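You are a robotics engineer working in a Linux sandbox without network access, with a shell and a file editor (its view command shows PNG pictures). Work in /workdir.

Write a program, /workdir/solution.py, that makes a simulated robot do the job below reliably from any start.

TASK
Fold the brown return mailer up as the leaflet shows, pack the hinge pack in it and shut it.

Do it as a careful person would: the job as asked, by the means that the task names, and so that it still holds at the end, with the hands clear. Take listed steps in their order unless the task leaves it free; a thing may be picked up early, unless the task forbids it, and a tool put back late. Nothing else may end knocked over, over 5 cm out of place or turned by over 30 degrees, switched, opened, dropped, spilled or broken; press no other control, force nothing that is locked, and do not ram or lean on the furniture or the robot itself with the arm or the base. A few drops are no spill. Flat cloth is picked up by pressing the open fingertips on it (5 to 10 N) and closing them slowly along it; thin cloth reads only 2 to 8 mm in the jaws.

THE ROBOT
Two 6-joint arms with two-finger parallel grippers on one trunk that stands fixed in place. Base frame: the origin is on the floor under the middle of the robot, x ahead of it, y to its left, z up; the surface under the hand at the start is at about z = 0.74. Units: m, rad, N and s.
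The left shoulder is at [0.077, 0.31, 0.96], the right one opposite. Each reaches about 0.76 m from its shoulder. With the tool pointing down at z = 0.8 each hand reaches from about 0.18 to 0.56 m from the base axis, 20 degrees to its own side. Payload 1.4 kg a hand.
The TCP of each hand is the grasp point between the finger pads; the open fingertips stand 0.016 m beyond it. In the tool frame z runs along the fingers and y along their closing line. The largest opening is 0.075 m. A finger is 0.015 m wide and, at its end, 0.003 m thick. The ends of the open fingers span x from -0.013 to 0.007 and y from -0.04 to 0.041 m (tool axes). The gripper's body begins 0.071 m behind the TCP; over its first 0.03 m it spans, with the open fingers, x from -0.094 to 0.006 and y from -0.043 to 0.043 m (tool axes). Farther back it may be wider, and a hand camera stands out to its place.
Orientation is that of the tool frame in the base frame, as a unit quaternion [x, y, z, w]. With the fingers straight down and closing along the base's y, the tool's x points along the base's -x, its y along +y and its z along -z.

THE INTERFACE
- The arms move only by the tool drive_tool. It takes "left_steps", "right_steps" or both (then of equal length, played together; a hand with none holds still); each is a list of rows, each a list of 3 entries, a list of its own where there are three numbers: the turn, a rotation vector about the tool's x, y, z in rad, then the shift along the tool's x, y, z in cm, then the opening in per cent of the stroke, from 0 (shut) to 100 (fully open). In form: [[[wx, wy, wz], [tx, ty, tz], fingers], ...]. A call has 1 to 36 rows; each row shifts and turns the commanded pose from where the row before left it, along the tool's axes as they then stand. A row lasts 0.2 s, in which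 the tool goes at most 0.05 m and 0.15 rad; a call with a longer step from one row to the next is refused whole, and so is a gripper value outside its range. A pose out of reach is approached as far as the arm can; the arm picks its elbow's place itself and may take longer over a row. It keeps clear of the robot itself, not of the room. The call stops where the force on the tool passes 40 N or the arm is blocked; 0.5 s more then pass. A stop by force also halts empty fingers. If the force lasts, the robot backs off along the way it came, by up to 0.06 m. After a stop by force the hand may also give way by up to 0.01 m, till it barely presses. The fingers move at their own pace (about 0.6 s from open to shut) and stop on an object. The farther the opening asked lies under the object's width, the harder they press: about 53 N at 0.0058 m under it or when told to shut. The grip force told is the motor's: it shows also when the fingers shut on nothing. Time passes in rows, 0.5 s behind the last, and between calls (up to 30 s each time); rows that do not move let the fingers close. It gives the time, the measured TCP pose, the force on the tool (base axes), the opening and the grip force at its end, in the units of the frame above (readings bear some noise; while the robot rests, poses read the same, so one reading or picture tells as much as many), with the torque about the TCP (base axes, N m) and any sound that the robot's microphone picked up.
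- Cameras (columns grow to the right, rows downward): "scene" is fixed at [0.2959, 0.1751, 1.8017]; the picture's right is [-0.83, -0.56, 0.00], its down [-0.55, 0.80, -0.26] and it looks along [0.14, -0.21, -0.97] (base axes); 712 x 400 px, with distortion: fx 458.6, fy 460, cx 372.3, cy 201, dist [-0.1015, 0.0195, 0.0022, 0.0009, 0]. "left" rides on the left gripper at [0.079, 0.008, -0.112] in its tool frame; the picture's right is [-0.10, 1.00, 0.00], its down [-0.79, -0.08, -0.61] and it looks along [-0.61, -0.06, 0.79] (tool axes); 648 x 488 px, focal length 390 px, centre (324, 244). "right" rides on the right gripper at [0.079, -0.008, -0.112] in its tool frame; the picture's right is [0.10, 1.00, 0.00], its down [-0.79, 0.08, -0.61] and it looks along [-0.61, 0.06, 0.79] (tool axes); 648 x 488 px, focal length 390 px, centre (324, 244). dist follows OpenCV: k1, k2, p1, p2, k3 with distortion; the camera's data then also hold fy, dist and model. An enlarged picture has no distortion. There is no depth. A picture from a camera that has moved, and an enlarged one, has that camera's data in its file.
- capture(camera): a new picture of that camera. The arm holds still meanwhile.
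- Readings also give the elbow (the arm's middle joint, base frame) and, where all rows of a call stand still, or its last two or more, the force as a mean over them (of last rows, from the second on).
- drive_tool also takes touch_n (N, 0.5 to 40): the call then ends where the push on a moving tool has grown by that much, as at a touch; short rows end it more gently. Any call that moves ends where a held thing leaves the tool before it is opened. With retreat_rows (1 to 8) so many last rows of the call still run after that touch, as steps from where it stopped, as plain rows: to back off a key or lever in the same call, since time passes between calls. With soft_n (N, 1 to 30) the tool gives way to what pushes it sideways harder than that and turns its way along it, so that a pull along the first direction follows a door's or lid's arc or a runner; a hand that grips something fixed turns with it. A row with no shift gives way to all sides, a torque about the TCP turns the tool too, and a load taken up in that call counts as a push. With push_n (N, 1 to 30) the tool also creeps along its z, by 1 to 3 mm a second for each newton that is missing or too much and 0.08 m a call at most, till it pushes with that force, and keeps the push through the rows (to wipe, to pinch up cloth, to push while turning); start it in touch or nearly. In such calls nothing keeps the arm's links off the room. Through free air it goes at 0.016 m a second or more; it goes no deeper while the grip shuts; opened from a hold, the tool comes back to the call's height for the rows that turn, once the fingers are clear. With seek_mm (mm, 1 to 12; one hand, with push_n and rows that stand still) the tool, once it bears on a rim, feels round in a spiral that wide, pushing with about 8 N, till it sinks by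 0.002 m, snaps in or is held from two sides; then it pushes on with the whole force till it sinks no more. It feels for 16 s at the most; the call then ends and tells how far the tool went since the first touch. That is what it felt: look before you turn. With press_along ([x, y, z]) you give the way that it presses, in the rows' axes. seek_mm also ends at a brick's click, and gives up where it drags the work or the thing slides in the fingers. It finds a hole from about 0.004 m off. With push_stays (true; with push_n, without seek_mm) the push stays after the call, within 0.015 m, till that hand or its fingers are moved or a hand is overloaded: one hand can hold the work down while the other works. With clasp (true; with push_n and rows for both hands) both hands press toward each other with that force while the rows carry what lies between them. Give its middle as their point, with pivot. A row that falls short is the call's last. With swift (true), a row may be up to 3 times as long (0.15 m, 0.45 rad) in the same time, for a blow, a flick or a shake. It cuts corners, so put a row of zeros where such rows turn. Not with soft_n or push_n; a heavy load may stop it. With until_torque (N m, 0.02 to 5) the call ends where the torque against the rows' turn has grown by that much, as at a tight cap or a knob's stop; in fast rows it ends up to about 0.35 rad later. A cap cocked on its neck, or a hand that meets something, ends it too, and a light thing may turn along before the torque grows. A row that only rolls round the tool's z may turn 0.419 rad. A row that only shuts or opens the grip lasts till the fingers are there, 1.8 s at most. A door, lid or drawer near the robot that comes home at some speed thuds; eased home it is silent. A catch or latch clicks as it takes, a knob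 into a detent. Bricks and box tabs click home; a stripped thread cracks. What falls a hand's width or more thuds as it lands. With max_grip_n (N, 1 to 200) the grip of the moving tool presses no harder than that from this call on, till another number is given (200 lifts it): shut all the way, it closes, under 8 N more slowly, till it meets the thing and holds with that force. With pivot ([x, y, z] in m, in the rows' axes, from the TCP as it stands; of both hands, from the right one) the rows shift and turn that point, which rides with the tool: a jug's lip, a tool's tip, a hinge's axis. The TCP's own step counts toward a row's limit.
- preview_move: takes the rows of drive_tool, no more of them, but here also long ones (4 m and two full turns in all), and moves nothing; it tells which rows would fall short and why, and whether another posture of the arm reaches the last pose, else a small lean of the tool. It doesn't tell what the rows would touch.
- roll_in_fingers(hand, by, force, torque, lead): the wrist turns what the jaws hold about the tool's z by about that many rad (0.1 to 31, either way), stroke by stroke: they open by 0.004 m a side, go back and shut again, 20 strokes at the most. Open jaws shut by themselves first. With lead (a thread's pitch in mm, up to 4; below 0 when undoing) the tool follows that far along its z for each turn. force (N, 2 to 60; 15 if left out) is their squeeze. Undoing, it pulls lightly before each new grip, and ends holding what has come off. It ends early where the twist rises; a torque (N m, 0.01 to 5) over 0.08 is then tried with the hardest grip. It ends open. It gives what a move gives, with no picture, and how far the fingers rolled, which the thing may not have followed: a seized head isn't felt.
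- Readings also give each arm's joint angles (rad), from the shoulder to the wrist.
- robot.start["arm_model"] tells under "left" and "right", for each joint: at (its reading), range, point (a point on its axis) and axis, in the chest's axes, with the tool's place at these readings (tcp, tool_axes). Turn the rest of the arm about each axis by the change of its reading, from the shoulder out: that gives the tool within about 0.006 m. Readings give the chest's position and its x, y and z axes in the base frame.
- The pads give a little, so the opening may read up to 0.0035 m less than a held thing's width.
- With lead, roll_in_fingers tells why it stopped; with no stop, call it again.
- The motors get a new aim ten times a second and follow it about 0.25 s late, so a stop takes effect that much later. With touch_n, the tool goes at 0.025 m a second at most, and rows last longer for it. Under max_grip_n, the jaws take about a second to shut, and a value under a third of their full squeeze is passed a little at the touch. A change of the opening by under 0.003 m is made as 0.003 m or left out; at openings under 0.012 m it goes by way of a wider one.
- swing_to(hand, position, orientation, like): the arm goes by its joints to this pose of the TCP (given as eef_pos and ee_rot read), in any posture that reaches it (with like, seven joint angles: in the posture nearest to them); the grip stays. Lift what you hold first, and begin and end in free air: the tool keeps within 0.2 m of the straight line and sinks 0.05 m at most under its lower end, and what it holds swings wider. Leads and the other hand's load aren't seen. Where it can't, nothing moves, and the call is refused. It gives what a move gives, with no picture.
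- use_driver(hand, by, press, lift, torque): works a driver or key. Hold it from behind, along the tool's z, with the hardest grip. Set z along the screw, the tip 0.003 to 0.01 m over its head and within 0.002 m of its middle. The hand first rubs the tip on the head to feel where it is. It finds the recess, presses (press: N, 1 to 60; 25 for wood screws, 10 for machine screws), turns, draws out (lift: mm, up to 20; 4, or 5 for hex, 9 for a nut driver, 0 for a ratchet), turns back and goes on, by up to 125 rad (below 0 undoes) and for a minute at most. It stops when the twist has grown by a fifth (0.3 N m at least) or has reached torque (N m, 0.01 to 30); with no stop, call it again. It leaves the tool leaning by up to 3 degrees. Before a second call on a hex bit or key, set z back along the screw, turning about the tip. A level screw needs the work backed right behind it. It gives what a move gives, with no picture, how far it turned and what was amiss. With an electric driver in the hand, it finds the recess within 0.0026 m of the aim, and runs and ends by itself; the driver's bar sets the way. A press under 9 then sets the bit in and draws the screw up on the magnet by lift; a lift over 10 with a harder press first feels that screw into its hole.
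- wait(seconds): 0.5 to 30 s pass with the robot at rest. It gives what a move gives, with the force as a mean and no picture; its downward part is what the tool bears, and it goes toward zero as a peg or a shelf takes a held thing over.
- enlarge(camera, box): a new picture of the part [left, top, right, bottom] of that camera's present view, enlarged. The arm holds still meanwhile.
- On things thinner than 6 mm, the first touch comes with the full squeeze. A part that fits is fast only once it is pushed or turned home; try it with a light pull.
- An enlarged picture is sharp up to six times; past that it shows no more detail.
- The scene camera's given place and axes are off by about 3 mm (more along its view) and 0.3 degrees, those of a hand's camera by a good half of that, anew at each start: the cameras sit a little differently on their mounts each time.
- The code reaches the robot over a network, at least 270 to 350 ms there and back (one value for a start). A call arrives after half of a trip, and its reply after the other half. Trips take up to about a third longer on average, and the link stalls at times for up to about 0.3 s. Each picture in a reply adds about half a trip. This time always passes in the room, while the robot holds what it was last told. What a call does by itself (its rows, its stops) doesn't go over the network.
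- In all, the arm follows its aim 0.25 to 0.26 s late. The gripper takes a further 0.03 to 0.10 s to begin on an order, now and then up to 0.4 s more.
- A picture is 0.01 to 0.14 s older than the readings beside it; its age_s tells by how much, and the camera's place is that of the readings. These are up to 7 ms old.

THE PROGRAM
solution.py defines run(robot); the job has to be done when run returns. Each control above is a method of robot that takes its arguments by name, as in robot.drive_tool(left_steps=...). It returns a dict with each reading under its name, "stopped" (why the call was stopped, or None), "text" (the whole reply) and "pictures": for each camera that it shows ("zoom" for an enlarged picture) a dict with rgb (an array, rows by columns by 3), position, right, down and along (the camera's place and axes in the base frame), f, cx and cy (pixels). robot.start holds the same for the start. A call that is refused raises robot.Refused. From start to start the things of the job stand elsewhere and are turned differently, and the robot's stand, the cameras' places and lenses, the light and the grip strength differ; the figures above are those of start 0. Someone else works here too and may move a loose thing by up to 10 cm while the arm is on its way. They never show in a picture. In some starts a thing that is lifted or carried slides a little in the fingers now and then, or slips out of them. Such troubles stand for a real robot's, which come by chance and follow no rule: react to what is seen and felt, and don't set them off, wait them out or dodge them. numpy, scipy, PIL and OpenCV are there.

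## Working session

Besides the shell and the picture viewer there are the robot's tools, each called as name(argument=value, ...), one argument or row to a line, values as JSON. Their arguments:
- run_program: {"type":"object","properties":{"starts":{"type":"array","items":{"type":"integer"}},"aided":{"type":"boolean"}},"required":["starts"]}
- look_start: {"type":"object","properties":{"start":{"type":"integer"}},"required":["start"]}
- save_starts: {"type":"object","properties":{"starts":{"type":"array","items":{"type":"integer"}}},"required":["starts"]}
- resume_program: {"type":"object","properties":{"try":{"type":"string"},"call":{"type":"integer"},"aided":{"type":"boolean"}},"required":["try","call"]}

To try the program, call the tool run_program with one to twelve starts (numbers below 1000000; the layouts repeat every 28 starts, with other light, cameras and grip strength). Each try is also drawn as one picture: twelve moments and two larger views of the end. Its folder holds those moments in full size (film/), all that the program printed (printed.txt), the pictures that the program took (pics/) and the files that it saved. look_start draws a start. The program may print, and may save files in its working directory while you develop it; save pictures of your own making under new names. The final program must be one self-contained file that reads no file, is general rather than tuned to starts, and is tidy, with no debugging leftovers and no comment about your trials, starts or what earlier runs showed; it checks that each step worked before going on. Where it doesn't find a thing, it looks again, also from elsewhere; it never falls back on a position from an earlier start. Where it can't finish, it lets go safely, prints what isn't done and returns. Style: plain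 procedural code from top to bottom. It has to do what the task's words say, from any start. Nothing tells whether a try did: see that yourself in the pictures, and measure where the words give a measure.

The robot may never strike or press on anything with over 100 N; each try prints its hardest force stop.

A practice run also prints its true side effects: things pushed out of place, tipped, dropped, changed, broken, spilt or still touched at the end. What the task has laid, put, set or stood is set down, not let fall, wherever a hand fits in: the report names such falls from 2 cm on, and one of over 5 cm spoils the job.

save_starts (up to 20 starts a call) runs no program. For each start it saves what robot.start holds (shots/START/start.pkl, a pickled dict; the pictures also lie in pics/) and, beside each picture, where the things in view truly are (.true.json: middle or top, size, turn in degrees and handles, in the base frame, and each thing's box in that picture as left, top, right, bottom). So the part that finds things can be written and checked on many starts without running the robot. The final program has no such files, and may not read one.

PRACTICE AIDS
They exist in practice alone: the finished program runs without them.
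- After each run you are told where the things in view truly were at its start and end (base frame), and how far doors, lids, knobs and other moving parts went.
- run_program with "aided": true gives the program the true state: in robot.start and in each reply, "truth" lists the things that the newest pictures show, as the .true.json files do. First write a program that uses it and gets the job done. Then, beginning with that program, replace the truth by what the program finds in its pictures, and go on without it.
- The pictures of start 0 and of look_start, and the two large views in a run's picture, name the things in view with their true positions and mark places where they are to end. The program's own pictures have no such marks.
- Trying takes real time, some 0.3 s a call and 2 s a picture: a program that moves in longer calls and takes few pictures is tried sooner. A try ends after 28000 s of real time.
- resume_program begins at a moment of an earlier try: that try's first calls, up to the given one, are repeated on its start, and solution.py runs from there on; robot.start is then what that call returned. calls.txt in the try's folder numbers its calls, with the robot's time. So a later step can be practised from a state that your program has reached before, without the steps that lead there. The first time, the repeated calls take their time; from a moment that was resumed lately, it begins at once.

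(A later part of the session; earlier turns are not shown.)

```bash
cd /workdir; ls runs | tail -8; wc -l w/src/*.py; cat w/src/a_base.py
```

```text
079_start36
079_start38
079_start41
079_start44
080_start63
080_start64
080_start69
080_start72
  331 w/src/a_base.py
  271 w/src/b_see.py
  136 w/src/c_find.py
  230 w/src/d_push.py
  367 w/src/e_fold.py
  159 w/src/f_lid.py
   68 w/src/g_run.py
 1562 total
"""Folds the return mailer as the leaflet shows, packs the hinge pack in it and shuts it.

Places on the mailer are given in mm in its own frame: the origin lies under the middle of the base,
x points to the right wall and y to the lid. Angles are in degrees, except those of the joints.
"""
from contextlib import suppress
from functools import partial
from itertools import product
from types import SimpleNamespace

import cv2
import numpy as np
from scipy.ndimage import map_coordinates
from scipy.spatial.distance import cdist
from scipy.spatial.transform import Rotation

TABLE = 0.74
UP = np.array([0, 0, 1.0])
SIDE = {"left": 1.0, "right": -1.0}
OTHER = {"left": "right", "right": "left"}
SHOULDER = {hand: np.array([0.06, 0.3 * side, 0.96]) for hand, side in SIDE.items()}
STROKE = 0.075
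TIP = np.array([0, 0, 0.016])
WRIST = np.array([-0.0438, 0, -0.1666])
CAMERA = np.array([0.079, 0, -0.112])
KNUCKLE = np.array([-0.094, 0, -0.071])
# Balls that cover the hand: their middles in the tool frame and their radii.
HAND = np.array([(0, 0.015, 0.005, 0.015), (0, -0.015, 0.005, 0.015), (0, 0, -0.035, 0.035), (0, 0, -0.095, 0.04),
                 (-0.06, 0, -0.1, 0.04), (*CAMERA, 0.03), (*WRIST, 0.045)])
UPPER, FORE, FORE_OFFSET, LINK = 0.264, 0.2522, 0.24, 0.0737
LOW = np.array([-2.583, -1.536, 0.33, -1.536, 0.035, -2.059])
HIGH = np.array([3.019, 2.059, 3.054, 1.536, 3.107, 2.059])
STIFFNESS = np.array([80, 80, 80, 10, 10, 10.0])
MOST_LEAD = np.array([10, 10, 8, 3.5, 3.5, 1.2]) / STIFFNESS
CARD = 0.0028
CREASE = 2.75  # N m per rad and per metre of crease


class Trouble(Exception):
    """A step did not come out as it should."""


# ---------------------------------------------------------------- geometry

def vec(*numbers):
    return np.array(numbers, float)


def unit(v):
    return v / np.linalg.norm(v)


def flat(v):
    return v * vec(1, 1, 0)


def rot(v):
    return cv2.Rodrigues(np.asarray(v, float))[0]


def turn(axis, degrees):
    return rot(axis * np.radians(degrees))


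def sin(degrees):
    return np.sin(np.radians(degrees))


def cos(degrees):
    return np.cos(np.radians(degrees))


def wrapped(degrees):
    return (degrees + 180) % 360 - 180


def azimuth(v):
    return np.degrees(np.arctan2(v[1], v[0]))


def heading(degrees):
    return vec(cos(degrees), sin(degrees), 0)


def between(rows, count):
    """The rows of a table with evenly spaced ones put in, so many steps from each to the next."""
    rows = np.array(rows, float)
    return [a + (b - a) * i / count for a, b in zip(rows, rows[1:]) for i in range(count)] + [rows[-1]]


def tool(along, closing):
    """Tool axes with the fingers along one direction and the closing line as near another as may be."""
    z = unit(along)
    y = unit(closing - z * (closing @ z))
    return np.stack([np.cross(y, z), y, z], 1)


def finned(along, fin):
    """Tool axes with the fingers along one direction and their broad backs toward another."""
    return tool(along, np.cross(fin, along))


def leaning(lean):
    """Direction of fingers that point down while the hand leans by a level vector of degrees."""
    return rot(np.radians(np.cross(UP, lean))) @ -UP


def fingertip(R, side, opening):
    """The tool point at the inner edge of the fingertip that lies toward a direction."""
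    return TIP + vec(0, np.sign(R[:, 1] @ side) * opening / 2, 0)


# ---------------------------------------------------------------- the arms

def link_axes(yaw, pitch):
    """Axes of a link that is pitched from the vertical in the arm's plane; z runs along it."""
    return rot(UP * yaw) @ rot(vec(0, pitch, 0))


def forward(hand, q):
    s = SIDE[hand]
    yaw = -s * q[0]
    last = link_axes(yaw, q[1] + q[2] + q[3])
    wrist = (SHOULDER[hand] + 0.02 * heading(np.degrees(yaw)) + UPPER * link_axes(yaw, q[1])[:, 2]
             + FORE * link_axes(yaw, q[1] + q[2] - FORE_OFFSET)[:, 2] + LINK * last[:, 2])
    R = last @ rot(vec(-s * (q[4] - np.pi / 2), 0, 0)) @ rot(vec(0, 0, -s * q[5]))
    return wrist - R @ WRIST, R


def inverse(hand, p, R):
    """Joint angles for a TCP pose, and how far they stay from their limits (negative: out of reach)."""
    s = SIDE[hand]
    v = p + R @ WRIST - SHOULDER[hand]
    yaw = np.arctan2(v[1], v[0])
    z = rot(-UP * yaw) @ R[:, 2]
    pitch = np.arctan2(z[0], z[2]) % (2 * np.pi)
    swing = np.arcsin(np.clip(-z[1], -1, 1))
    M = (link_axes(yaw, pitch) @ rot(vec(swing, 0, 0))).T @ R
    out, high = np.hypot(v[0], v[1]) - 0.02 - LINK * np.sin(pitch), v[2] - LINK * np.cos(pitch)
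    span = np.hypot(out, high)
    bend = np.arccos(np.clip((span ** 2 - UPPER ** 2 - FORE ** 2) / (2 * UPPER * FORE), -1, 1))
    shoulder = np.arctan2(out, high) - np.arctan2(FORE * np.sin(bend), UPPER + FORE * np.cos(bend))
    elbow = bend + FORE_OFFSET
    q = vec(-s * yaw, shoulder, elbow, pitch - shoulder - elbow, np.pi / 2 - s * swing, -s * np.arctan2(M[1, 0], M[0, 0]))
    return q, min((q - LOW).min(), (HIGH - q).min(), (UPPER + FORE - span) * 10)


def jacobian(hand, q, point=TIP):
    """How a point of the tool and the tool's axes move with each joint."""
    p, R = forward(hand, q)
    columns = []
    for step in np.eye(6) * 1e-5:
        p1, R1 = forward(hand, q + step)
        columns.append(np.r_[p1 - p + (R1 - R) @ point, Rotation.from_matrix(R1 @ R.T).as_rotvec()] / 1e-5)
    return np.array(columns).T


def off_trunk(p, R):
    """How far the wrist and the camera keep from the robot's front."""
    return min((p + R @ point)[0] - size for point, size in ((WRIST, 0.04), (CAMERA, 0.025))) - 0.172


def margin(hand, P, R):
    """How well the arm reaches a pose of the fingertips."""
    return min(inverse(hand, P - R @ TIP, R)[1], off_trunk(P - R @ TIP, R) * 10)


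def read_pose(bot, hand):
    return np.array(bot.reply[hand + "_eef_pos"]), Rotation.from_quat(bot.reply[hand + "_ee_rot"]).as_matrix()


def joints(bot, hand):
    return inverse(hand, *read_pose(bot, hand))[0]


def true_pose(hand, q, offset):
    """The TCP's pose, given the offsets of the six joints and the shift and turn of the shoulder."""
    (p, R), Q = forward(hand, q + offset[:6]), rot(offset[9:])
    return SHOULDER[hand] + offset[6:9] + Q @ (p - SHOULDER[hand]), Q @ R


def where(bot, hand, point=TIP):
    """Calibrated place of a tool point, and the tool's axes."""
    p, R = true_pose(hand, joints(bot, hand), bot.offset[hand])
    return p + R @ point, R


def gap(bot, hand):
    return bot.reply[hand + "_finger_gap"]


def aim_at(hand, q, opening=None):
    return (*forward(hand, np.clip(q, LOW + 0.02, HIGH - 0.02)), opening)


def goal(bot, hand, P, R, opening=None, force=None, moment=None, point=TIP):
    """The aim that brings a tool point to P while the soft arm exerts a force and a moment there."""
    offset = bot.offset[hand]
    Q = rot(-offset[9:])
    q, room = inverse(hand, SHOULDER[hand] + Q @ (P - R @ point - SHOULDER[hand] - offset[6:9]), Q @ R)
    if room < -0.06:
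        raise Trouble(f"the {hand} hand can't reach {np.round(P, 2)}")
    wrench = np.r_[np.zeros(3) if force is None else force, np.zeros(3) if moment is None else moment]
    if wrench.any():
        q = q + jacobian(hand, q, point).T @ wrench / STIFFNESS
    return aim_at(hand, q - offset[:6], opening)


def shifted(bot, hand, shift=np.zeros(3), opening=None):
    p, R = bot.aim[hand]
    return p + shift, R, opening


def slack(bot, hand, shift=np.zeros(3), opening=None):
    """The aim that lets the hand's push go, shifted."""
    p, R = read_pose(bot, hand)
    return p + shift, R, opening


def swung(bot, hand, end):
    """A path by the joints from the present aim to another. It doesn't dip, and arches over the mailer if need be."""
    q0, q1 = inverse(hand, *bot.aim[hand])[0], inverse(hand, *end[:2])[0]
    floor, card = min(bot.aim[hand][0][2], end[0][2]), raised_card(bot.box)

    def arch(rise, count):
        poses = [forward(hand, q0 + (q1 - q0) * t - vec(0, rise, 0, 0, 0, 0) * min(1, 5 * t, 5 - 5 * t)) for t in np.arange(1, count) / count]
        return [(p + UP * max(0, floor - p[2]), R, end[2]) for p, R in poses]

    def crowding(rise):
        clear = [(cdist(p + HAND[:, :3] @ R.T, card) - HAND[:, 3:]).min(initial=1) for p, R, _ in arch(rise, 20)]
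        return np.mean(np.minimum(np.array(clear) - 0.025, 0) ** 2) + 2e-5 * rise

    rise = min(np.arange(0, 0.7, 0.1), key=crowding)
    return arch(rise, max(int(np.abs(q1 - q0).max() / 0.25) + 1, 10 * (rise > 0))) + [end]


def rows_for(bot, hand, path, step, swing):
    p0, R0 = bot.aim[hand]
    rows = []
    for p1, R1, opening in path:
        p1, R1, _ = aim_at(hand, inverse(hand, p1 + vec(max(0, -off_trunk(p1, R1)), 0, 0), R1)[0])
        if opening is not None:
            bot.opening[hand] = float(np.clip(opening / STROKE * 100, 0, 100))
        spin = Rotation.from_matrix(R0.T @ R1).as_rotvec()
        count = int(max(1, np.ceil(np.linalg.norm(p1 - p0) / step), np.ceil(np.linalg.norm(spin) / swing)))
        for i in range(count):
            shift = (R0 @ rot(spin * i / count)).T @ (p1 - p0) / count
            rows.append([(spin / count).tolist(), (shift * 100).tolist(), bot.opening[hand]])
        p0, R0 = p1, R1
    bot.aim[hand] = p0, R0
    return rows


def drive(bot, paths, step=0.04, swing=0.13, **options):
    """Plays paths of aims (place, axes, opening), given by hand, together. A stop takes back the aims of both hands."""
    rows = {hand: rows_for(bot, hand, path, step, swing) for hand, path in paths.items()}
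    count = max(len(r) for r in rows.values())
    bot.parked -= set(paths)
    for hand in rows:
        rows[hand] += [[[0, 0, 0], [0, 0, 0], bot.opening[hand]]] * (count - len(rows[hand]))
    idle = {hand: (read_pose(bot, hand), [(*bot.aim[hand], None)]) for hand in SIDE if hand not in paths}
    for i in range(0, count, 36):
        bot.reply = bot.robot.drive_tool(**{hand + "_steps": r[i:i + 36] for hand, r in rows.items()}, **options)
        text = bot.reply["text"]
        bot.clicks += text.count("click")
        if bot.reply["stopped"] or "out of reach" in text:
            bot.aim.update({hand: read_pose(bot, hand) for hand in rows})
            if "now the measured one" in text:
                bot.aim.update({hand: stood for hand, (stood, _) in idle.items()})
            if "left the tool" not in text:
                raise Trouble("a move was cut short")
            for hand in idle.keys() - bot.parked:
                move(bot, hand, idle[hand][1], step=0.015)
            return


def move(bot, hand, path, **options):
    drive(bot, {hand: path}, **options)


def trace(bot, paths, steady=None):
    """Takes the fingertips through poses (place, axes, opening and any force foreseen), given by hand, against whatever resists.

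    After each step the joints are aimed further by what they have fallen short. A steady hand keeps its place.
    """
    count = max(len(path) for path in paths.values())
    if steady:
        paths = {**paths, steady: [(*where(bot, steady), None)] * count}
    lead = {hand: inverse(hand, *bot.aim[hand])[0] - joints(bot, hand) for hand in paths}
    for i in range(count):
        aimed = lambda hand, *pose: inverse(hand, *goal(bot, hand, *pose)[:2])[0]
        drive(bot, {hand: [aim_at(hand, aimed(hand, *path[i]) + lead[hand], path[i][2])] for hand, path in paths.items()}, step=0.015, swing=0.1)
        for hand, path in paths.items():
            lead[hand] = np.clip(lead[hand] + 0.8 * (aimed(hand, *path[i][:2]) - joints(bot, hand)), -MOST_LEAD, MOST_LEAD)


def settle(bot, hand, P, R):
    """In free air, takes out what the joints' friction leaves of the way to a pose."""
    for _ in range(3):
        if np.linalg.norm(P - where(bot, hand)[0]) < 0.0015:
            break
        trace(bot, {hand: [(P, R, None)]})


def come_to(bot, hand, P, R, opening, *detour):
    """Swings the hand to P plus the first of some shifts, and goes on by the others to P."""
    move(bot, hand, swung(bot, hand, goal(bot, hand, P + detour[0], R, opening))
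         + [goal(bot, hand, P + shift, R) for shift in detour[1:]] + [goal(bot, hand, P, R)], step=0.03)
    settle(bot, hand, P, R)


def withdraw(bot, hand, away=None):
    """Draws the hand off by a shift, or else back along its fingers."""
    away = -0.06 * read_pose(bot, hand)[1][:, 2] if away is None else away
    move(bot, hand, [slack(bot, hand), slack(bot, hand, away)], step=0.025)


def park(bot, *hands):
    """Takes hands out of the way, and aims them there outright, since steps add up their errors."""
    R = finned(-UP, heading(0))
    drive(bot, {hand: swung(bot, hand, goal(bot, hand, vec(0.29, 0.4 * SIDE[hand], 0.92), R)) for hand in hands})
    for hand in hands:
        p, R = bot.aim[hand]
        bot.reply = bot.robot.swing_to(hand=hand, position=p.tolist(), orientation=Rotation.from_matrix(R).as_quat().tolist())
    bot.parked |= set(hands)


def wait(bot, seconds):
    bot.reply = bot.robot.wait(seconds=seconds)
```

```bash
cd /workdir; cat w/src/e_fold.py
```

```text
# ---------------------------------------------------------------- holding and moving the box

def outward(box, hand):
    """The way from the box's middle to its end that faces this hand."""
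    return -SIDE[hand] * box.axes[:, 0]


def crease_moment(length, angle, rest=0.0):
    """What a crease of some length resists with while it is being bent to an angle."""
    return CREASE * length * np.radians(max(0, angle - max(rest, 0.55 * (angle - 8))))


def check_card(bot, hand):
    if not 0.0012 < gap(bot, hand) < 0.008:
        raise Trouble("the card isn't in the jaws")


def pinch(bot, hand, P, R, opening, *detour):
    come_to(bot, hand, P, R, opening, *detour)
    move(bot, hand, [shifted(bot, hand, opening=0)] * 3, max_grip_n=200)
    check_card(bot, hand)


def let_go(bot, hand, away=None):
    move(bot, hand, [slack(bot, hand), slack(bot, hand, opening=gap(bot, hand) + 0.025), slack(bot, hand), slack(bot, hand)], max_grip_n=200)
    withdraw(bot, hand, away)
    park(bot, hand)


def partway(box, stand, part):
    origin = box.origin + part * (stand.origin - box.origin)
    return SimpleNamespace(shape=box.shape, origin=origin, angles=box.angles,
                           axes=turn(UP, part * wrapped(yaw_of(stand) - yaw_of(box))) @ box.axes)


def carry(bot, hand, stand, lift=0.008):
    """Draws the held box over the table to another stand."""
    (p, R), box = bot.aim[hand], bot.box
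    stages = [(partway(box, stand, part), lift) for part in np.linspace(0, 1, 6)] + [(stand, 0)]
    move(bot, hand, [(stage.origin + Q @ (p - box.origin) + height * UP, Q @ R, None)
                     for stage, height in stages for Q in [stage.axes @ box.axes.T]], step=0.025, swing=0.1)
    bot.box = partway(box, stand, 1)
    check_card(bot, hand)


def front_grip(box, hand, angle):
    """Fingertips' place and tool axes that pinch the front wall from above, when it stands at an angle."""
    out, Q = outward(box, hand), turn(-box.axes[:, 0], angle - 90)
    return spot(box, 0, -54, 1.4) + 0.052 * out + 0.0226 * Q @ UP, Q @ finned(leaning(32 * out), -out)


def take_front(bot, box, hand):
    P, R = front_grip(box, hand, box.angles["front"])
    pinch(bot, hand, P, R, 0.034, 0.05 * UP - 0.05 * R[:, 2], -0.05 * R[:, 2])


def bring_to(bot, stand, *loose):
    """Sees that the box is at a stand, and takes it there by its front wall if it isn't."""
    for _ in range(5):
        box = look(bot, *loose)
        if np.linalg.norm(box.origin - stand.origin) < 0.014 and abs(wrapped(yaw_of(box) - yaw_of(stand))) < 5:
            return box
        room = lambda hand, part: min(margin(hand, *front_grip(partway(box, stand, t), hand, box.angles["front"])) for t in np.linspace(0, part, 4))
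        choices = [(part, room(hand, part), hand) for hand in SIDE for part in (1, 0.75, 0.5, 0.25) if room(hand, part) > 0.02]
        if not choices:
            break
        part, _, hand = max(choices)
        take_front(bot, box, hand)
        carry(bot, hand, partway(box, stand, part), 0.004)
        let_go(bot, hand)
    raise Trouble("the box doesn't come to its place")


# ---------------------------------------------------------------- the front and the back wall

BACK_STAND = placed(MAILER, 0.39, -0.01, 165)
HANDOVER_STAND = placed(MAILER, 0.41, 0, -115)
CATCH_X = 72
FIRST_SET = 22


def low_grip(box, base, wall, depth=30):
    """Fingertips' place and tool axes that hold the front wall at an angle, with the base raised about the back crease."""
    ex, ey, _ = box.axes.T
    out = lambda angle: -ey * cos(angle) + UP * sin(angle)
    return spot(box, CATCH_X, 54, 1.4) + 0.108 * out(base) + (53 - depth) / 1000 * out(base + wall), finned(-out(base + wall), -ex)


def scoop(bot, box, y, z, dip=28):
    """The aim that brings the open left hand's lower fingertip to a place before the front wall."""
    R = low_grip(box, 0, dip)[1]
    return goal(bot, "left", spot(box, CATCH_X, y, z), R, 0.045, point=fingertip(R, -UP, 0.045))


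def slip_under(bot, box, dip=28):
    move(bot, "left", [scoop(bot, box, -125, 6, dip)], step=0.01)
    R = where(bot, "left")[1]
    height = (where(bot, "left", fingertip(R, -UP, 0.045))[0][2] - TABLE) * 1000
    move(bot, "left", [scoop(bot, box, -93, 11.5 - height, dip)], step=0.01)


def beneath(bot, box, angle, depth, opening, load=0.0, dip=28):
    """The aim that lays the left hand's lower fingertip against the front wall's underside."""
    P, R = low_grip(box, 0, angle, depth)[0], low_grip(box, 0, max(dip, angle - 5))[1]
    normal = box.axes[:, 1] * sin(angle) + UP * cos(angle)
    return goal(bot, "left", P - normal * CARD / 2, R, opening, normal * load, point=fingertip(R, -UP, opening))


def raise_edge(bot, box):
    """The right hand stands on the base and rolls the front wall's edge off the table; the left slips under it and bends it up."""
    ex, ey, _ = box.axes.T
    span, push, upright = 0.069, -22 * UP, finned(-UP, -ex)
    rolled = lambda degrees: turn(-ex, degrees) @ upright
    inner, outer = lambda opening: fingertip(upright, ey, opening), lambda opening: fingertip(upright, -ey, opening)
    over = lambda y, z: goal(bot, "right", spot(box, -45, y, z), rolled(-11), span, point=outer(span))

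    drive(bot, {"right": swung(bot, "right", over(-120, 50)) + [over(-120, 12)],
                "left": swung(bot, "left", scoop(bot, box, -165, 70)) + [scoop(bot, box, -150, 14)]}, max_grip_n=200)
    move(bot, "right", [over(-120, -4)] * 2, step=0.006)
    move(bot, "right", [over(-91, (where(bot, "right", outer(span))[0][2] - TABLE) * 1000 - 3)] * 2, step=0.006)
    edge, level = where(bot, "right", outer(span))[0], -2
    for _ in range(3):
        R = rolled(level)
        move(bot, "right", [goal(bot, "right", edge + R @ (TIP - outer(span)), R, span, push)] * 3, step=0.008, swing=0.06)
        asked, level = level, np.degrees(np.arcsin(-np.sign(upright[:, 1] @ ey) * where(bot, "right")[1][2, 1]))
        if abs(asked - level) < 1.5:
            break
    R, bearing = rolled(level), inner(span * 0.4)
    stand = where(bot, "right", inner(span))[0] + R @ (bearing - inner(span))
    move(bot, "right", [goal(bot, "right", stand, R, 0.04, push, point=bearing)] * 7, max_grip_n=14)
    bite = gap(bot, "right")
    stand = where(bot, "right", inner(bite))[0]
    box.origin = box.origin + ey * ((where(bot, "right", outer(bite))[0] - spot(box, 0, -107)) @ ey)
    for more in (0, 5, 10):
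        move(bot, "right", [goal(bot, "right", stand, rolled(level + more), 0.04, push, point=inner(bite))] * 2, swing=0.02)
        if gap(bot, "right") < max(0.05, bite - 0.006):
            raise Trouble("the front wall's edge slipped")
    slip_under(bot, box)
    move(bot, "right", [goal(bot, "right", stand, rolled(level + 10), STROKE, push * 0.6, point=inner(STROKE))] * 2, max_grip_n=200)
    move(bot, "left", [beneath(bot, box, angle, 14, 0.045, angle / 9) for angle in (18, 26, 35, 45, 52, 52, 52, 52)], step=0.008)
    move(bot, "left", [beneath(bot, box, angle, 14, 0.045) for angle in (38, 22)], step=0.008)


def catch_front(bot, box):
    """The left hand pinches the front wall, which it raises first if it still lies flat."""
    if "front" in box.angles:
        dip = 42
        move(bot, "left", swung(bot, "left", scoop(bot, box, -140, 70, dip)) + [scoop(bot, box, -130, 14, dip)], max_grip_n=200)
        slip_under(bot, box, dip)
    else:
        dip = 28
        raise_edge(bot, box)
    move(bot, "left", [beneath(bot, box, dip - less, depth, 0.045, dip=dip) for less, depth in ((10, 30), (4, 32))], step=0.008)
    move(bot, "left", [beneath(bot, box, dip, 31, opening, dip=dip) for opening in (0.04, 0.03, 0.02, 0.01, 0, 0, 0, 0)])
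    if "right" not in bot.parked:
        move(bot, "right", [slack(bot, "right"), slack(bot, "right", 0.08 * UP, 0)])
        park(bot, "right")
    check_card(bot, "left")
    box.angles["front"] = dip


def crease_back(bot, box):
    """The right hand pins the back wall and the left swings the base up about its crease."""
    ex, ey, _ = box.axes.T
    P, R = spot(box, 20, 76, 3), finned(leaning(45 * ey), -ex)
    come_to(bot, "right", P + 0.012 * UP, R, 0, 0.01 * UP - 0.05 * R[:, 2])
    move(bot, "right", [goal(bot, "right", P, R, force=-UP * force) for force in (4.5, 18)], step=0.012)

    def raised(angle, load):
        along, normal = ey * cos(angle) - UP * sin(angle), ey * sin(angle) + UP * cos(angle)
        force = normal * crease_moment(0.182, angle) / 0.13 + along * 4 * sin(angle) ** 2
        return goal(bot, "left", *low_grip(box, angle, 28 - 28 * angle / 95), force=force * load)

    move(bot, "left", [raised(angle, 1) for angle in range(0, 97, 6)])
    box.angles["back"] = 40
    wait(bot, 10)
    move(bot, "left", [raised(angle, 0) for angle in (80, 68, 56)])
    check_card(bot, "left")
    withdraw(bot, "right", 0.06 * (UP - R[:, 2]))
    park(bot, "right")
    move(bot, "left", [raised(angle, 0) for angle in range(48, -1, -8)])


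def hold_flat(bot, box):
    """The left hand holds the base down by the front wall."""
    ex, ey, _ = box.axes.T
    (P, R), hinge = low_grip(box, 0, 42), spot(box, CATCH_X, -54, 1.4)
    move(bot, "left", [goal(bot, "left", hinge, R, force=-8 * UP + 3 * ey, moment=-0.2 * ex, point=TIP + R.T @ (hinge - P))], step=0.01)
    check_card(bot, "left")
    box.angles["front"] = 38


def overbend_back(bot, box):
    """The right hand pushes the back wall far over, so that it will stand nearly upright."""
    (ex, ey, _), away = box.axes.T, heading(-90)

    def behind(angle):
        P = spot(box, 0, 54, 1.4) + 0.038 * (ey * cos(angle) + UP * sin(angle)) + 0.004 * (ey * sin(angle) - UP * cos(angle))
        return P, finned(leaning(np.interp(angle, (45, 90, 150), (66, 52, 22)) * away), -ex), None

    P, R, _ = behind(45)
    come_to(bot, "right", P + 0.02 * away, R, 0, 0.14 * away + 0.02 * UP, 0.1 * away)
    trace(bot, {"right": [behind(angle) for angle in (*range(52, 149, 8), 148, 148)]})
    wait(bot, 10)
    move(bot, "right", [goal(bot, "right", *behind(angle)) for angle in (130, 110, 90, 75)], step=0.015)
    box.angles.update({"back": 80, "left back ear": -10, "right back ear": -10})
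    withdraw(bot, "right")
    park(bot, "right")


def bend_front(bot, box, hand, P, R, angle, rest, down):
    """The aim that holds the pinched front wall at an angle and the box on the table; P, R: the grip with the wall upright."""
    ex, hinge = box.axes[:, 0], spot(box, 0, -54, 1.4)
    hinge = hinge + ex * ((P - hinge) @ ex)
    return goal(bot, hand, hinge, turn(-ex, angle - 90) @ R, None, -UP * down, -ex * crease_moment(0.182, angle, rest), TIP + R.T @ (hinge - P))


def crease_front(bot, box):
    P, R = low_grip(box, 0, 90, 22)
    move(bot, "left", [bend_front(bot, box, "left", P, R, angle, FIRST_SET, 8) for angle in range(45, 116, 10)], step=0.01, swing=0.1)
    wait(bot, 10)
    move(bot, "left", [bend_front(bot, box, "left", P, R, angle, 90, 0) for angle in (100, 85, 70, 64)], step=0.01, swing=0.1)
    check_card(bot, "left")
    box.angles["front"] = 62


def raise_walls(bot):
    if "front" not in bot.box.angles:
        slide_blank(bot)
    if bot.box.angles.get("front", 0) < 55:
        catch_front(bot, look(bot, *sorted(bot.box.angles.keys() & {"back", "front"})))
        carry(bot, "left", BACK_STAND)
        if "back" not in bot.box.angles:
            crease_back(bot, look(bot))
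        hold_flat(bot, bot.box)
        for _ in range(3):
            if look(bot, "back", "front").angles["back"] > 60:
                break
            overbend_back(bot, bot.box)
        else:
            raise Trouble("the back wall doesn't stay up")
        crease_front(bot, bot.box)
        carry(bot, "left", HANDOVER_STAND)
        let_go(bot, "left")


# ---------------------------------------------------------------- the ears and the side walls

EAR_LEAN = {1: ((0, 45, 90, 155), (32, 33, 30, 20), (0, -15, -32, -43)), -1: ((0, 45, 90, 155), (20, 28, 28, 32), (-31, -31, -22, -6))}
ARM_ROOM = 0.40  # from the box's middle to the table's rim, so that the low wrist keeps off what stands beyond it
# Angle of the outer wall, curl of the inner wall, dip of the fingers and their opening in mm.
SIDE_PATH = ((12, 0, 34, 0), (30, 0, 30, 0), (50, 0, 28, 0), (70, 0, 28, 15), (90, 0, 30, 40), (90, 25, 36, 50), (90, 50, 44, 56),
             (90, 75, 52, 58), (90, 100, 62, 56), (90, 125, 72, 48), (90, 145, 80, 37), (90, 162, 86, 25), (90, 180, 90, 11))


def ear_pose(box, hand, end, angle):
    """The shut fingers against the outer face of the back (1) or front (-1) ear, and the force that bends it."""
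    out, ey = outward(box, hand), box.axes[:, 1]
    along, way = out * cos(angle) - end * ey * sin(angle), -out * sin(angle) - end * ey * cos(angle)
    at, outwards, backwards = EAR_LEAN[end]
    lean = np.interp(angle, at, outwards) * out + np.interp(angle, at, backwards) * ey
    P = spot(box, 0, 54 * end, 20) + 0.09 * out + 0.037 * along - 0.006 * way
    return P, finned(leaning(lean), ey), 0, way * crease_moment(0.048, angle) / 0.037


def fold_ear(bot, box, hand, end):
    out = outward(box, hand)
    P, R = ear_pose(box, hand, end, 0)[:2]
    come_to(bot, hand, P + box.axes[:, 1] * (0.036 if end > 0 else -0.014), R, 0, 0.05 * out + 0.06 * UP, 0.04 * out)
    trace(bot, {hand: [ear_pose(box, hand, end, angle) for angle in (*range(0, 155, 14), 155, 155)]})
    wait(bot, 6)
    move(bot, hand, [goal(bot, hand, *ear_pose(box, hand, end, angle)[:2]) for angle in (135, 110, 85, 65)], step=0.015)
    move(bot, hand, [shifted(bot, hand, 0.03 * out + 0.06 * UP)])
    box.angles[hand + (" back ear" if end > 0 else " front ear")] = 80


def right_back(bot, box, hand):
    """Pushes the back wall upright by the lid's wing."""
    out, ey = outward(box, hand), box.axes[:, 1]
    R = finned(leaning(58 * unit(out - 0.25 * ey)), ey)
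    behind = lambda angle, x: goal(bot, hand, spot(box, 0, 60 + 112 * cos(angle) / sin(angle), 113.4) + x * out, R, 0)
    move(bot, hand, [behind(85, 0.16), behind(62, 0.155), behind(62, 0.108)], step=0.025)
    move(bot, hand, [behind(angle, 0.108) for angle in (80, 100, 100, 100, 100)], step=0.012)
    move(bot, hand, [behind(80, 0.108), behind(75, 0.16)], step=0.02)


def side_pose(box, hand, outer, curl, dip, opening):
    """The upper fingertip on the inner wall, which is curled over from the outer wall."""
    out, ey = outward(box, hand), box.axes[:, 1]
    e = lambda angle: out * cos(angle) + UP * sin(angle)
    tip = (spot(box, 0, -8, 1.4) + 0.0933 * out + 0.053 * e(outer) + 0.007 * e(outer + min(curl, 90))
           + np.interp(curl, (0, 140), (0.03, 0.044)) * e(outer + curl) - 0.002 * e(outer + curl + 90))
    R = tool(-e(dip) + ey * np.interp(outer + curl, (0, 150), (0.2, 0.5)), e(90 + dip))
    return tip - e(90 + dip) * opening / 2000, R @ turn(UP, 180 * (R[:, 0] @ ey > 0)), opening / 1000


def side_grip(box, hand):
    P, R, _ = side_pose(box, hand, *SIDE_PATH[-1])
    return P + 0.005 * UP, R


def hold_by_front(bot, box, hand):
    """Holds the box down by its front wall; gives the aims that would lift the box's far end a little."""
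    take_front(bot, box, hand)
    P, R = front_grip(box, hand, 90)
    rest, box.angles["front"] = box.angles["front"], 88
    move(bot, hand, [bend_front(bot, box, hand, P, R, angle, rest, down) for angle, down in ((rest, 5), (88, 12))], step=0.01, swing=0.1)
    p, eased, _ = bend_front(bot, box, hand, P, R, 64, 90, 0)
    return [bend_front(bot, box, hand, P, R, 70, 90, 3), (p + 0.04 * UP, eased, None)]


def hold_by_side(bot, box, hand):
    """Holds the box down by its finished side wall; gives the aims that would lift the box's far end a little."""
    (P, R), inward = side_grip(box, hand), np.cross(outward(box, hand), UP)
    come_to(bot, hand, P, R, 0.034, 0.04 * UP - 0.06 * R[:, 2], -0.06 * R[:, 2])
    move(bot, hand, [shifted(bot, hand, opening=0)] * 3 + [goal(bot, hand, P, R, 0, -12 * UP, 0.5 * inward)] * 2, max_grip_n=200)
    if not 0.005 < gap(bot, hand) < 0.016:
        raise Trouble("the side wall isn't in the jaws")
    return [goal(bot, hand, P, R), goal(bot, hand, P + 0.002 * UP, turn(inward, -8) @ R)]


def roll_side(bot, box, hand, tilting):
    """While the other hand tilts the box, the fingers slip under the side wall; then they raise it and roll it over the ears."""
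    holder, out = OTHER[hand], outward(box, hand)
    held = (*bot.aim[holder], None)
    P, R, _ = side_pose(box, hand, 0, *SIDE_PATH[0][1:])
    P = P + 0.01 * UP - 0.012 * box.axes[:, 1]
    move(bot, holder, tilting)
    come_to(bot, hand, P + 0.038 * out, R, 0, 0.05 * UP)
    move(bot, hand, [goal(bot, hand, P, R), goal(bot, hand, *side_pose(box, hand, *SIDE_PATH[0]))], step=0.012)
    move(bot, holder, [tilting[0], held], step=0.012)
    trace(bot, {hand: [side_pose(box, hand, *state) for state in between(SIDE_PATH[1:-1], 2)]})


def seat_tabs(bot, box, hand):
    """Squeezes the double wall and rocks it inward till both of its tabs have clicked into the base."""
    (P, R), inward = side_grip(box, hand), np.cross(outward(box, hand), UP)
    move(bot, hand, [goal(bot, hand, P, R, 0)] * 4, max_grip_n=200)
    P = where(bot, hand)[0]
    for angle in (0, 6, 12, 17, 22):
        if bot.clicks < 2:
            move(bot, hand, [goal(bot, hand, P, turn(inward, angle) @ R, 0, -15 * UP, inward * min(0.8, angle / 6))] * 3, max_grip_n=30)
    if bot.clicks < 2:
        raise Trouble("the side wall's tabs don't click")


def close_end(bot, hand):
    holder = OTHER[hand]
    second = holder + " inner" in bot.box.angles
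    aside = np.clip(bot.rim[2] - ARM_ROOM, -0.145, 0) if hand == "left" else 0
    box = bring_to(bot, nudged(SIDE_STAND, vec(0, aside, 0, 0, 0, 0)), *(["lid"] if second else ["back", "front"]))
    tilting = (hold_by_side if second else hold_by_front)(bot, box, holder)
    box = look(bot) if second else look(bot, "back", "front")
    for end in (1, -1):
        fold_ear(bot, box, hand, end)
    if not second:
        right_back(bot, box, hand)
    bot.clicks = 0
    roll_side(bot, box, hand, tilting)
    if second:
        let_go(bot, holder)
    seat_tabs(bot, box, hand)
    box.angles.update({name: 90 for name in box.shape.panels if name.startswith(hand) and "wing" not in name}, front=90, back=90)
    for free in sorted(SIDE.keys() - bot.parked):
        let_go(bot, free)
```

```bash
cd /workdir; cat w/src/g_run.py; w/T "080*"; cat w/S w/T w/sol; sed -n 1,200p w/spy.py | head -120
```

```text
# ---------------------------------------------------------------- the job

def find_things(bot):
    park(bot, *SIDE)
    bot.box = discover(bot, spot_blank, "blank")
    calibrate(bot, 6, 0.08)
    find_pack(bot)
    survey(bot)


def make_ready(bot):
    set_pack_aside(bot, needed=False)
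    bot.box = discover(bot, spot_blank, "blank")
    slide_blank(bot)
    calibrate(bot, 7, 0.05)
    set_pack_aside(bot)


def clear_hands(bot):
    """Sets down what is held, lets go and parks the hands."""
    for hand in sorted(SIDE.keys() - bot.parked):
        if gap(bot, hand) > 0.045 and bot.reply[hand + "_grip_force"] > 15:
            with suppress(Trouble):
                move(bot, hand, [slack(bot, hand, UP * (TABLE + 0.01 - where(bot, hand)[0][2]))], step=0.01, touch_n=8)
        with suppress(Trouble):
            let_go(bot, hand)


STEPS = (("find the mailer and the hinge pack", find_things),
         ("lay the blank ready", make_ready),
         ("raise the front and the back wall", raise_walls),
         ("fold the left ears and side wall", partial(close_end, hand="left")),
         ("fold the right ears and side wall", partial(close_end, hand="right")),
         ("pack the hinge pack", stow_pack),
         ("fold the right wing", partial(fold_wing, hand="right")),
         ("fold the left wing", partial(fold_wing, hand="left")),
         ("fold the flap", crease_flap),
         ("shut the lid", shut_lid))


def begin(robot):
    bot = SimpleNamespace(robot=robot, reply=robot.start, box=None, clicks=0, parked=set(), rounds=[], opening=dict.fromkeys(SIDE, 100.0),
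                          offset=dict.fromkeys(SIDE, np.zeros(12)), mount=dict.fromkeys((*SIDE, "scene"), np.zeros(6)))
    bot.aim = {hand: read_pose(bot, hand) for hand in SIDE}
    bot.scene = view_of(bot, "scene", robot.start["pictures"]["scene"])
    return bot


def attempt(bot, name, step):
    for _ in range(4):
        try:
            step(bot)
            return True
        except (Trouble, bot.robot.Refused) as trouble:
            print(f"Trying to {name}: {trouble}.")
            clear_hands(bot)
    return False


def run(robot):
    bot = begin(robot)
    for done, (name, step) in enumerate(STEPS):
        if not attempt(bot, name, step):
            print("Not done:", "; ".join(name for name, _ in STEPS[done:]))
            return
    print("The mailer is folded, packed and shut.")
# 080_start63 0@0 1@41 2@130 3@206 
T: the side wall's tabs don't click @ close_end seat_tabs
[298] withdraw<let_go l(-100 -35 40) f(30 9 11) c2 g48 r(58 -61 23) f(-1 1 -14) c13 g2 B=83 F=90 |391 -61 742 y-91 t0 !! left hand out of reach, approached as far as the arm can: row 4 (row 4: the arm would meet the other arm; sho
[299] let_go<clear_hands l(-100 -35 40) f(0 0 0) c2 g48 r(58 -61 23) f(-0 0 0) c12 g2 B=83 F=90 |391 -61 742 y-91 t0 !! right hand out of reach, approached as far as the arm can: row 1 (row 1: the arm would meet the other arm; sho
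T: the mailer doesn't look as it should @ close_end bring_to look
[302] withdraw<let_go l(-101 -35 41) f(81 31 23) c2 g73 r(58 -61 23) f(-0 -0 0) c14 g2 B=83 F=90 |391 -61 741 y-91 t0 !! left hand out of reach, approached as far as the arm can: row 2 (row 2: the arm would meet the other arm; sho
[303] let_go<clear_hands l(-98 -36 41) f(-0 1 0) c2 g73 r(69 -77 5) f(1 -6 12) c2 g27 B=82 F=81 |388 -59 741 y-92 t0 !! the right forearm leant on something, up to 5 N
[308] hand_views<look l(-93 -34 43) f(1 2 -1) c2 g73 r(121 -76 235) f(-17 -10 5) c1 g0 B=81 F=80 |382 -59 741 y-98 t0 !! right hand out of reach, approached as far as the arm can: row 15 (row 15: the arm would meet the other arm; 
T: a was cut short @ close_end bring_to look hand_views
[309] let_go<clear_hands l(-90 -33 45) f(-6 -3 -1) c1 g73 r(121 -76 235) f(0 -0 -0) c1 g0 B=81 F=80 |382 -59 741 y-98 t0 !! left hand out of reach, approached as far as the arm can: row 1 (row 1: the arm would meet the other arm; 
[315] hand_views<look l(-89 -32 46) f(-1 -0 -0) c1 g72 r(123 -74 238) f(-15 -13 2) c3 g0 B=81 F=79 |382 -58 741 y-98 t0 !! right hand out of reach, approached as far as the arm can: row 15 (row 15: the arm would meet the other arm
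# 080_start64 0@0 1@39 2@123 3@188 
T: the side wall's tabs don't click @ close_end seat_tabs
T: the mailer doesn't look as it should @ close_end look
T: the mailer doesn't look as it should @ close_end look
T: the card isn't in the jaws @ close_end hold_by_front take_front pinch check_card
# 080_start69 0@0 1@38 2@127 3@194 4@291 
T: the card isn't in the jaws @ close_end bring_to take_front pinch check_card
T: the card isn't in the jaws @ close_end bring_to take_front pinch check_card
T: the card isn't in the jaws @ close_end bring_to take_front pinch check_card
T: the card isn't in the jaws @ close_end bring_to take_front pinch check_card
# 080_start72 0@0 1@41 2@336 3@434 4@528 5@624 6@653 7@691 
T: the blank doesn't come to its place @ make_ready slide_blank
T: the mailer doesn't look as it should @ raise_walls look
T: the mailer doesn't look as it should @ raise_walls look
[615] park<let_go l(-405 -125 181) f(-1 3 0) c1 g33 r(75 -6 16) f(-0 3 -3) c1 g25 B=88 F=90 |411 4 742 y-89 t0 !! stopped in row 12 (right hand): the held thing left the tool
T: the card isn't in the jaws @ fold_wing bring_to take_front pinch check_card
T: the card isn't in the jaws @ fold_wing bring_to take_front pinch check_card
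T: the card isn't in the jaws @ fold_wing bring_to take_front pinch check_card
T: the card isn't in the jaws @ fold_wing bring_to take_front pinch check_card
#!/bin/bash
# S run from to [extra sed] : terse log lines between two call numbers
awk -v a=$2 -v b=$3 '/^\[/{n=substr($1,2)+0} n>=a&&n<=b' /workdir/runs/$1/log.txt | grep -vE ' (enlarge|capture) ' | sed -E "s/ (L|R)(BE|FE|IW|OW|WT)=(7[7-9]|8[0-9]|9[0-9]|10[01])//g; s/ (B|F)=(8[89]|9[01])//g; s/<[a-z_]+ / /; s/ 741 y/ y/; s/ t0//; s/; the commanded.*//; s/ \(the readings.*//; $4" | cut -c1-200
#!/bin/bash
# T run-glob : troubles and stops
for d in /workdir/runs/$1; do echo "# $(basename $d) $(grep STEP $d/log.txt | awk '{printf "%s@%s ",$3,$NF}')"; grep -E 'TROUBLE|!!|DONE' $d/log.txt | grep -vE '!! heard: click(, click)*$' | sed -E 's/ (L|R)(BE|FE|IW|OW|WT|LW)=-?[0-9]+//g; s/; the commanded.*//; s/ \(the readings.*//; s/ P[0-9]+,[^ ]*//; s/== TROUBLE [^:]*:/T:/; s/ (move|drive|wrapped_)//g' | cut -c1-${2:-230} | head -${3:-10}; done
#!/bin/bash
/workdir/w/mk; cat > /workdir/solution.py <<X
import sys; sys.path.insert(0,'/workdir/w')
from spy import *
def run(robot): go(robot,$1)
X
import sys,pickle,inspect,time,traceback,importlib
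sys.path.insert(0,'/workdir/w')
import numpy as np, final as F
from final import *
JOINTS=[]
LOG=open('log.txt','w')
def log(*a): print(*a,file=LOG,flush=True)
def I(v): return '('+' '.join('%.0f'%x for x in v)+')'
SHORT={'front wall':'F','back wall':'B','lid':'Lid','tuck flap':'Flap'}
GENERIC={'drive','move','f','<lambda>','wait','scene_view','hand_view','<listcomp>','attempt','go','run','wrapped_','<module>'}
def exerted(bot,h,point=TIP):
    q=joints(bot,h); return np.linalg.solve(jacobian(h,q,point).T,STIFFNESS*(inverse(h,*bot.aim[h])[0]-q))
class Spy:
    def __init__(s,robot): s.r=robot; s.start=robot.start; s.Refused=robot.Refused; s.n=0; s.T={}; s.now={}; s.take(robot.start); s.bot=None; s.last=''
    def take(s,r):
        t=r.get('truth')
        if t:
            if isinstance(t,dict): t=t.get('things',t)
            s.now={x['name'].replace('brown return mailer','').strip():x for x in t}; s.T.update(s.now)
    def state(s):
        ab=lambda n:SHORT.get(n) or ''.join(w[0] for w in n.split()).upper()
        o=' '.join(f"{ab(n)}={x['now']:.0f}" for n,x in sorted(s.now.items()) if 'now' in x and abs(x['now'])>2.9)
        if '' in s.now: m=s.now['']; o+=' |%.0f %.0f %.0f y%.0f t%.0f'%(*(np.array(m['centre'])*1000),m['yaw'],m['tilt'])
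        if 'hinge pack' in s.now: m=s.now['hinge pack']; o+=' P%.0f,%.0f,%.0f,y%.0f,t%.0f'%(*(np.array(m['centre'])*1000),m['yaw'],m['tilt'])
        return o
    def __getattr__(s,name):
        def f(**kw):
            r=getattr(s.r,name)(**kw); s.n+=1; s.take(r); bot=s.bot
            fr=inspect.currentframe(); names=[]
            while fr:
                if fr.f_code.co_filename.endswith('final.py') and fr.f_code.co_name not in GENERIC: names.append(fr.f_code.co_name)
                fr=fr.f_back
            o=f"[{s.n}] {'<'.join(names[:2])}"
            if name in('drive_tool','wait'):
                old=bot.reply; bot.reply=r; box=getattr(bot,'box',None)
                for h in SIDE:
                    if h not in bot.parked and box: o+=f" {h[0]}{I(box.axes.T@(where(bot,h)[0]-box.origin)*1000)} f{I(box.axes.T@exerted(bot,h)[:3])} c{np.linalg.norm(r[h+'_contact_force']):.0f} g{gap(bot,h)*1000:.0f}"
                    if h not in bot.parked and JOINTS: o+=f" q{I(joints(bot,h)*1000)} L{I((inverse(h,*bot.aim[h])[0]-joints(bot,h))*1000)}"
                bot.reply=old
                extra=[l[-150:] for l in r['text'].split('\n') if not l.startswith(('clock','left_','right_','chest','right joints','left joints','truth','stops so far'))]
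                log(o,s.state(),*(['!!']+extra if extra and name=='drive_tool' else []))
            elif name!='swing_to': log(o,name,kw.get('camera'))
            return r
        return f
def wrap(name,after):
    g=getattr(F,name)
    def wrapped_(*a,**k):
        r=g(*a,**k); after(r,*a,**k); return r
    setattr(F,name,wrapped_)
def err(bot,t):
    m=bot.robot.T.get('' if t.shape is MAILER else 'hinge pack'); per=360 if t.shape is MAILER else 180
    o='at %.0f %.0f y%.0f'%(*t.origin[:2]*1000,yaw_of(t))
    g=getattr(bot,'gauge',(0,0,0)); c=complex(*m['centre'][:2]) if m else 0; d=planar(t.origin)-(g[0]+(c-g[1])*np.exp(1j*np.radians(g[2])))
    if m: o+=' err %.1f %.1f y%.1f'%(d.real*1000,d.imag*1000,(yaw_of(t)-m['yaw']-g[2]+per/2)%per-per/2)
    return o
LAST={}
wrap('fit',lambda r,*a,**k:LAST.update(r=r)); wrap('best_fit',lambda r,*a,**k:LAST.update(r=r))
wrap('look',lambda r,bot,*loose,**k:log('  SEEN',err(bot,r),'sh%.2f n%d'%(LAST['r'].share,LAST['r'].agreeing),*['%s=%.0f'%(n,r.angles[n]) for n in loose],'//',bot.robot.state().split('|')[0] if loose else ''))
wrap('find_pack',lambda r,bot:log('  PACK',err(bot,r),'sh%.2f'%LAST['r'].share))
wrap('survey',lambda r,bot:log('  RIM',np.round(bot.rim,2)))
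def gauge(r,bot,*n):
    m=bot.robot.T.get(''); bot.gauge=(0,0,0); log('  GAUGE',err(bot,bot.box))
    if m: bot.gauge=(planar(bot.box.origin),complex(*m['centre'][:2]),wrapped(yaw_of(bot.box)-m['yaw']))
wrap('calibrate',gauge)
wrap('calibrate',lambda r,bot,*n:log('  CAL',len(bot.rounds[-1][1]),err(bot,bot.box),*[I(bot.offset[h]*np.repeat([573,573,1000,573],3)) for h in SIDE],*[I(np.r_[m[:3]*1000,np.degrees(m[3:])*10]) for m in bot.mount.values()]))
def go(robot,run=None,first=0,last=99,tries=1,pre=None):
    S=Spy(robot); saved={}
    if run:
        saved=pickle.load(open(f'/workdir/runs/{run}/state.pkl','rb')); S.n,d=saved[first]; bot=pickle.loads(d); bot.robot=S; bot.reply=robot.start if 'left_eef_pos' in robot.start else bot.reply
        for t in (bot.box,*[b for b,_ in bot.rounds]): t.shape=MAILER
        bot.pack.shape=PACK; vars(bot).setdefault('adrift',set()); saved={k:v for k,v in saved.items() if k<=first}
    else: bot=F.begin(S)
    S.bot=bot
    if pre: pre(bot)
    for i,(name,step) in enumerate(F.STEPS):
        if i<first: continue
        d=dict(vars(bot)); d.pop('robot'); d['reply']={k:v for k,v in bot.reply.items() if k!='pictures'}
        if i>1: d['rounds']=[]
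        saved[i]=(S.n,pickle.dumps(SimpleNamespace(**d))); pickle.dump(saved,open('state.pkl','wb'))
        log(f'== STEP {i} {name} after call {S.n}')
        if i>last: return
        for k in range(tries):
            try: step(bot); break
            except (Trouble,robot.Refused) as e:
                log('== TROUBLE',name,':',e,'@',' '.join(f.name for f in traceback.extract_tb(e.__traceback__)[1:])); print('TROUBLE',i,e)
                if k<tries-1: F.clear_hands(bot)
        else: return
    log('== DONE'); print('DONE')
def overlay(bot,views,r):
    ims=[]
    for v,e in zip(views,r.edges):
        im=np.ascontiguousarray(v.rgb[...,::-1]); pr=lens(v,bot.offset,bot.mount); m=silhouette(v,pr,r.thing)[0]
        cv2.drawContours(im,cv2.findContours(m,cv2.RETR_LIST,cv2.CHAIN_APPROX_NONE)[0],-1,(0,255,0))
        for p in e.pixels: cv2.circle(im,tuple(int(x) for x in p),1,(0,0,255),-1)
        ims.append(cv2.resize(im,None,fx=480/im.shape[0],fy=480/im.shape[0],interpolation=cv2.INTER_AREA))
    return np.hstack(ims)
wrap('view_of',lambda r,bot,cam,pic:setattr(r,'rgb',pic['rgb']))
def keep(r,bot,views,loose,far):
    if hasattr(bot,'robot'):
        n=bot.robot.n; cv2.imwrite(f'fit_{n}{"f"*far}.jpg',overlay(bot,views,r))
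        if r.share<0.76 or r.doubt[:2].max()>0.001: log('  weak fit sh%.2f n%d'%(r.share,r.agreeing),np.round(r.doubt[:2]*1000,1))
wrap('best_fit',keep)
def keep2(r,bot,views,thing,spread,loose=(),reach=0):
    if thing.shape is PACK and hasattr(bot,'robot'): cv2.imwrite(f'pack_{bot.robot.n}.jpg',overlay(bot,views,r))
wrap('fit',keep2)
```

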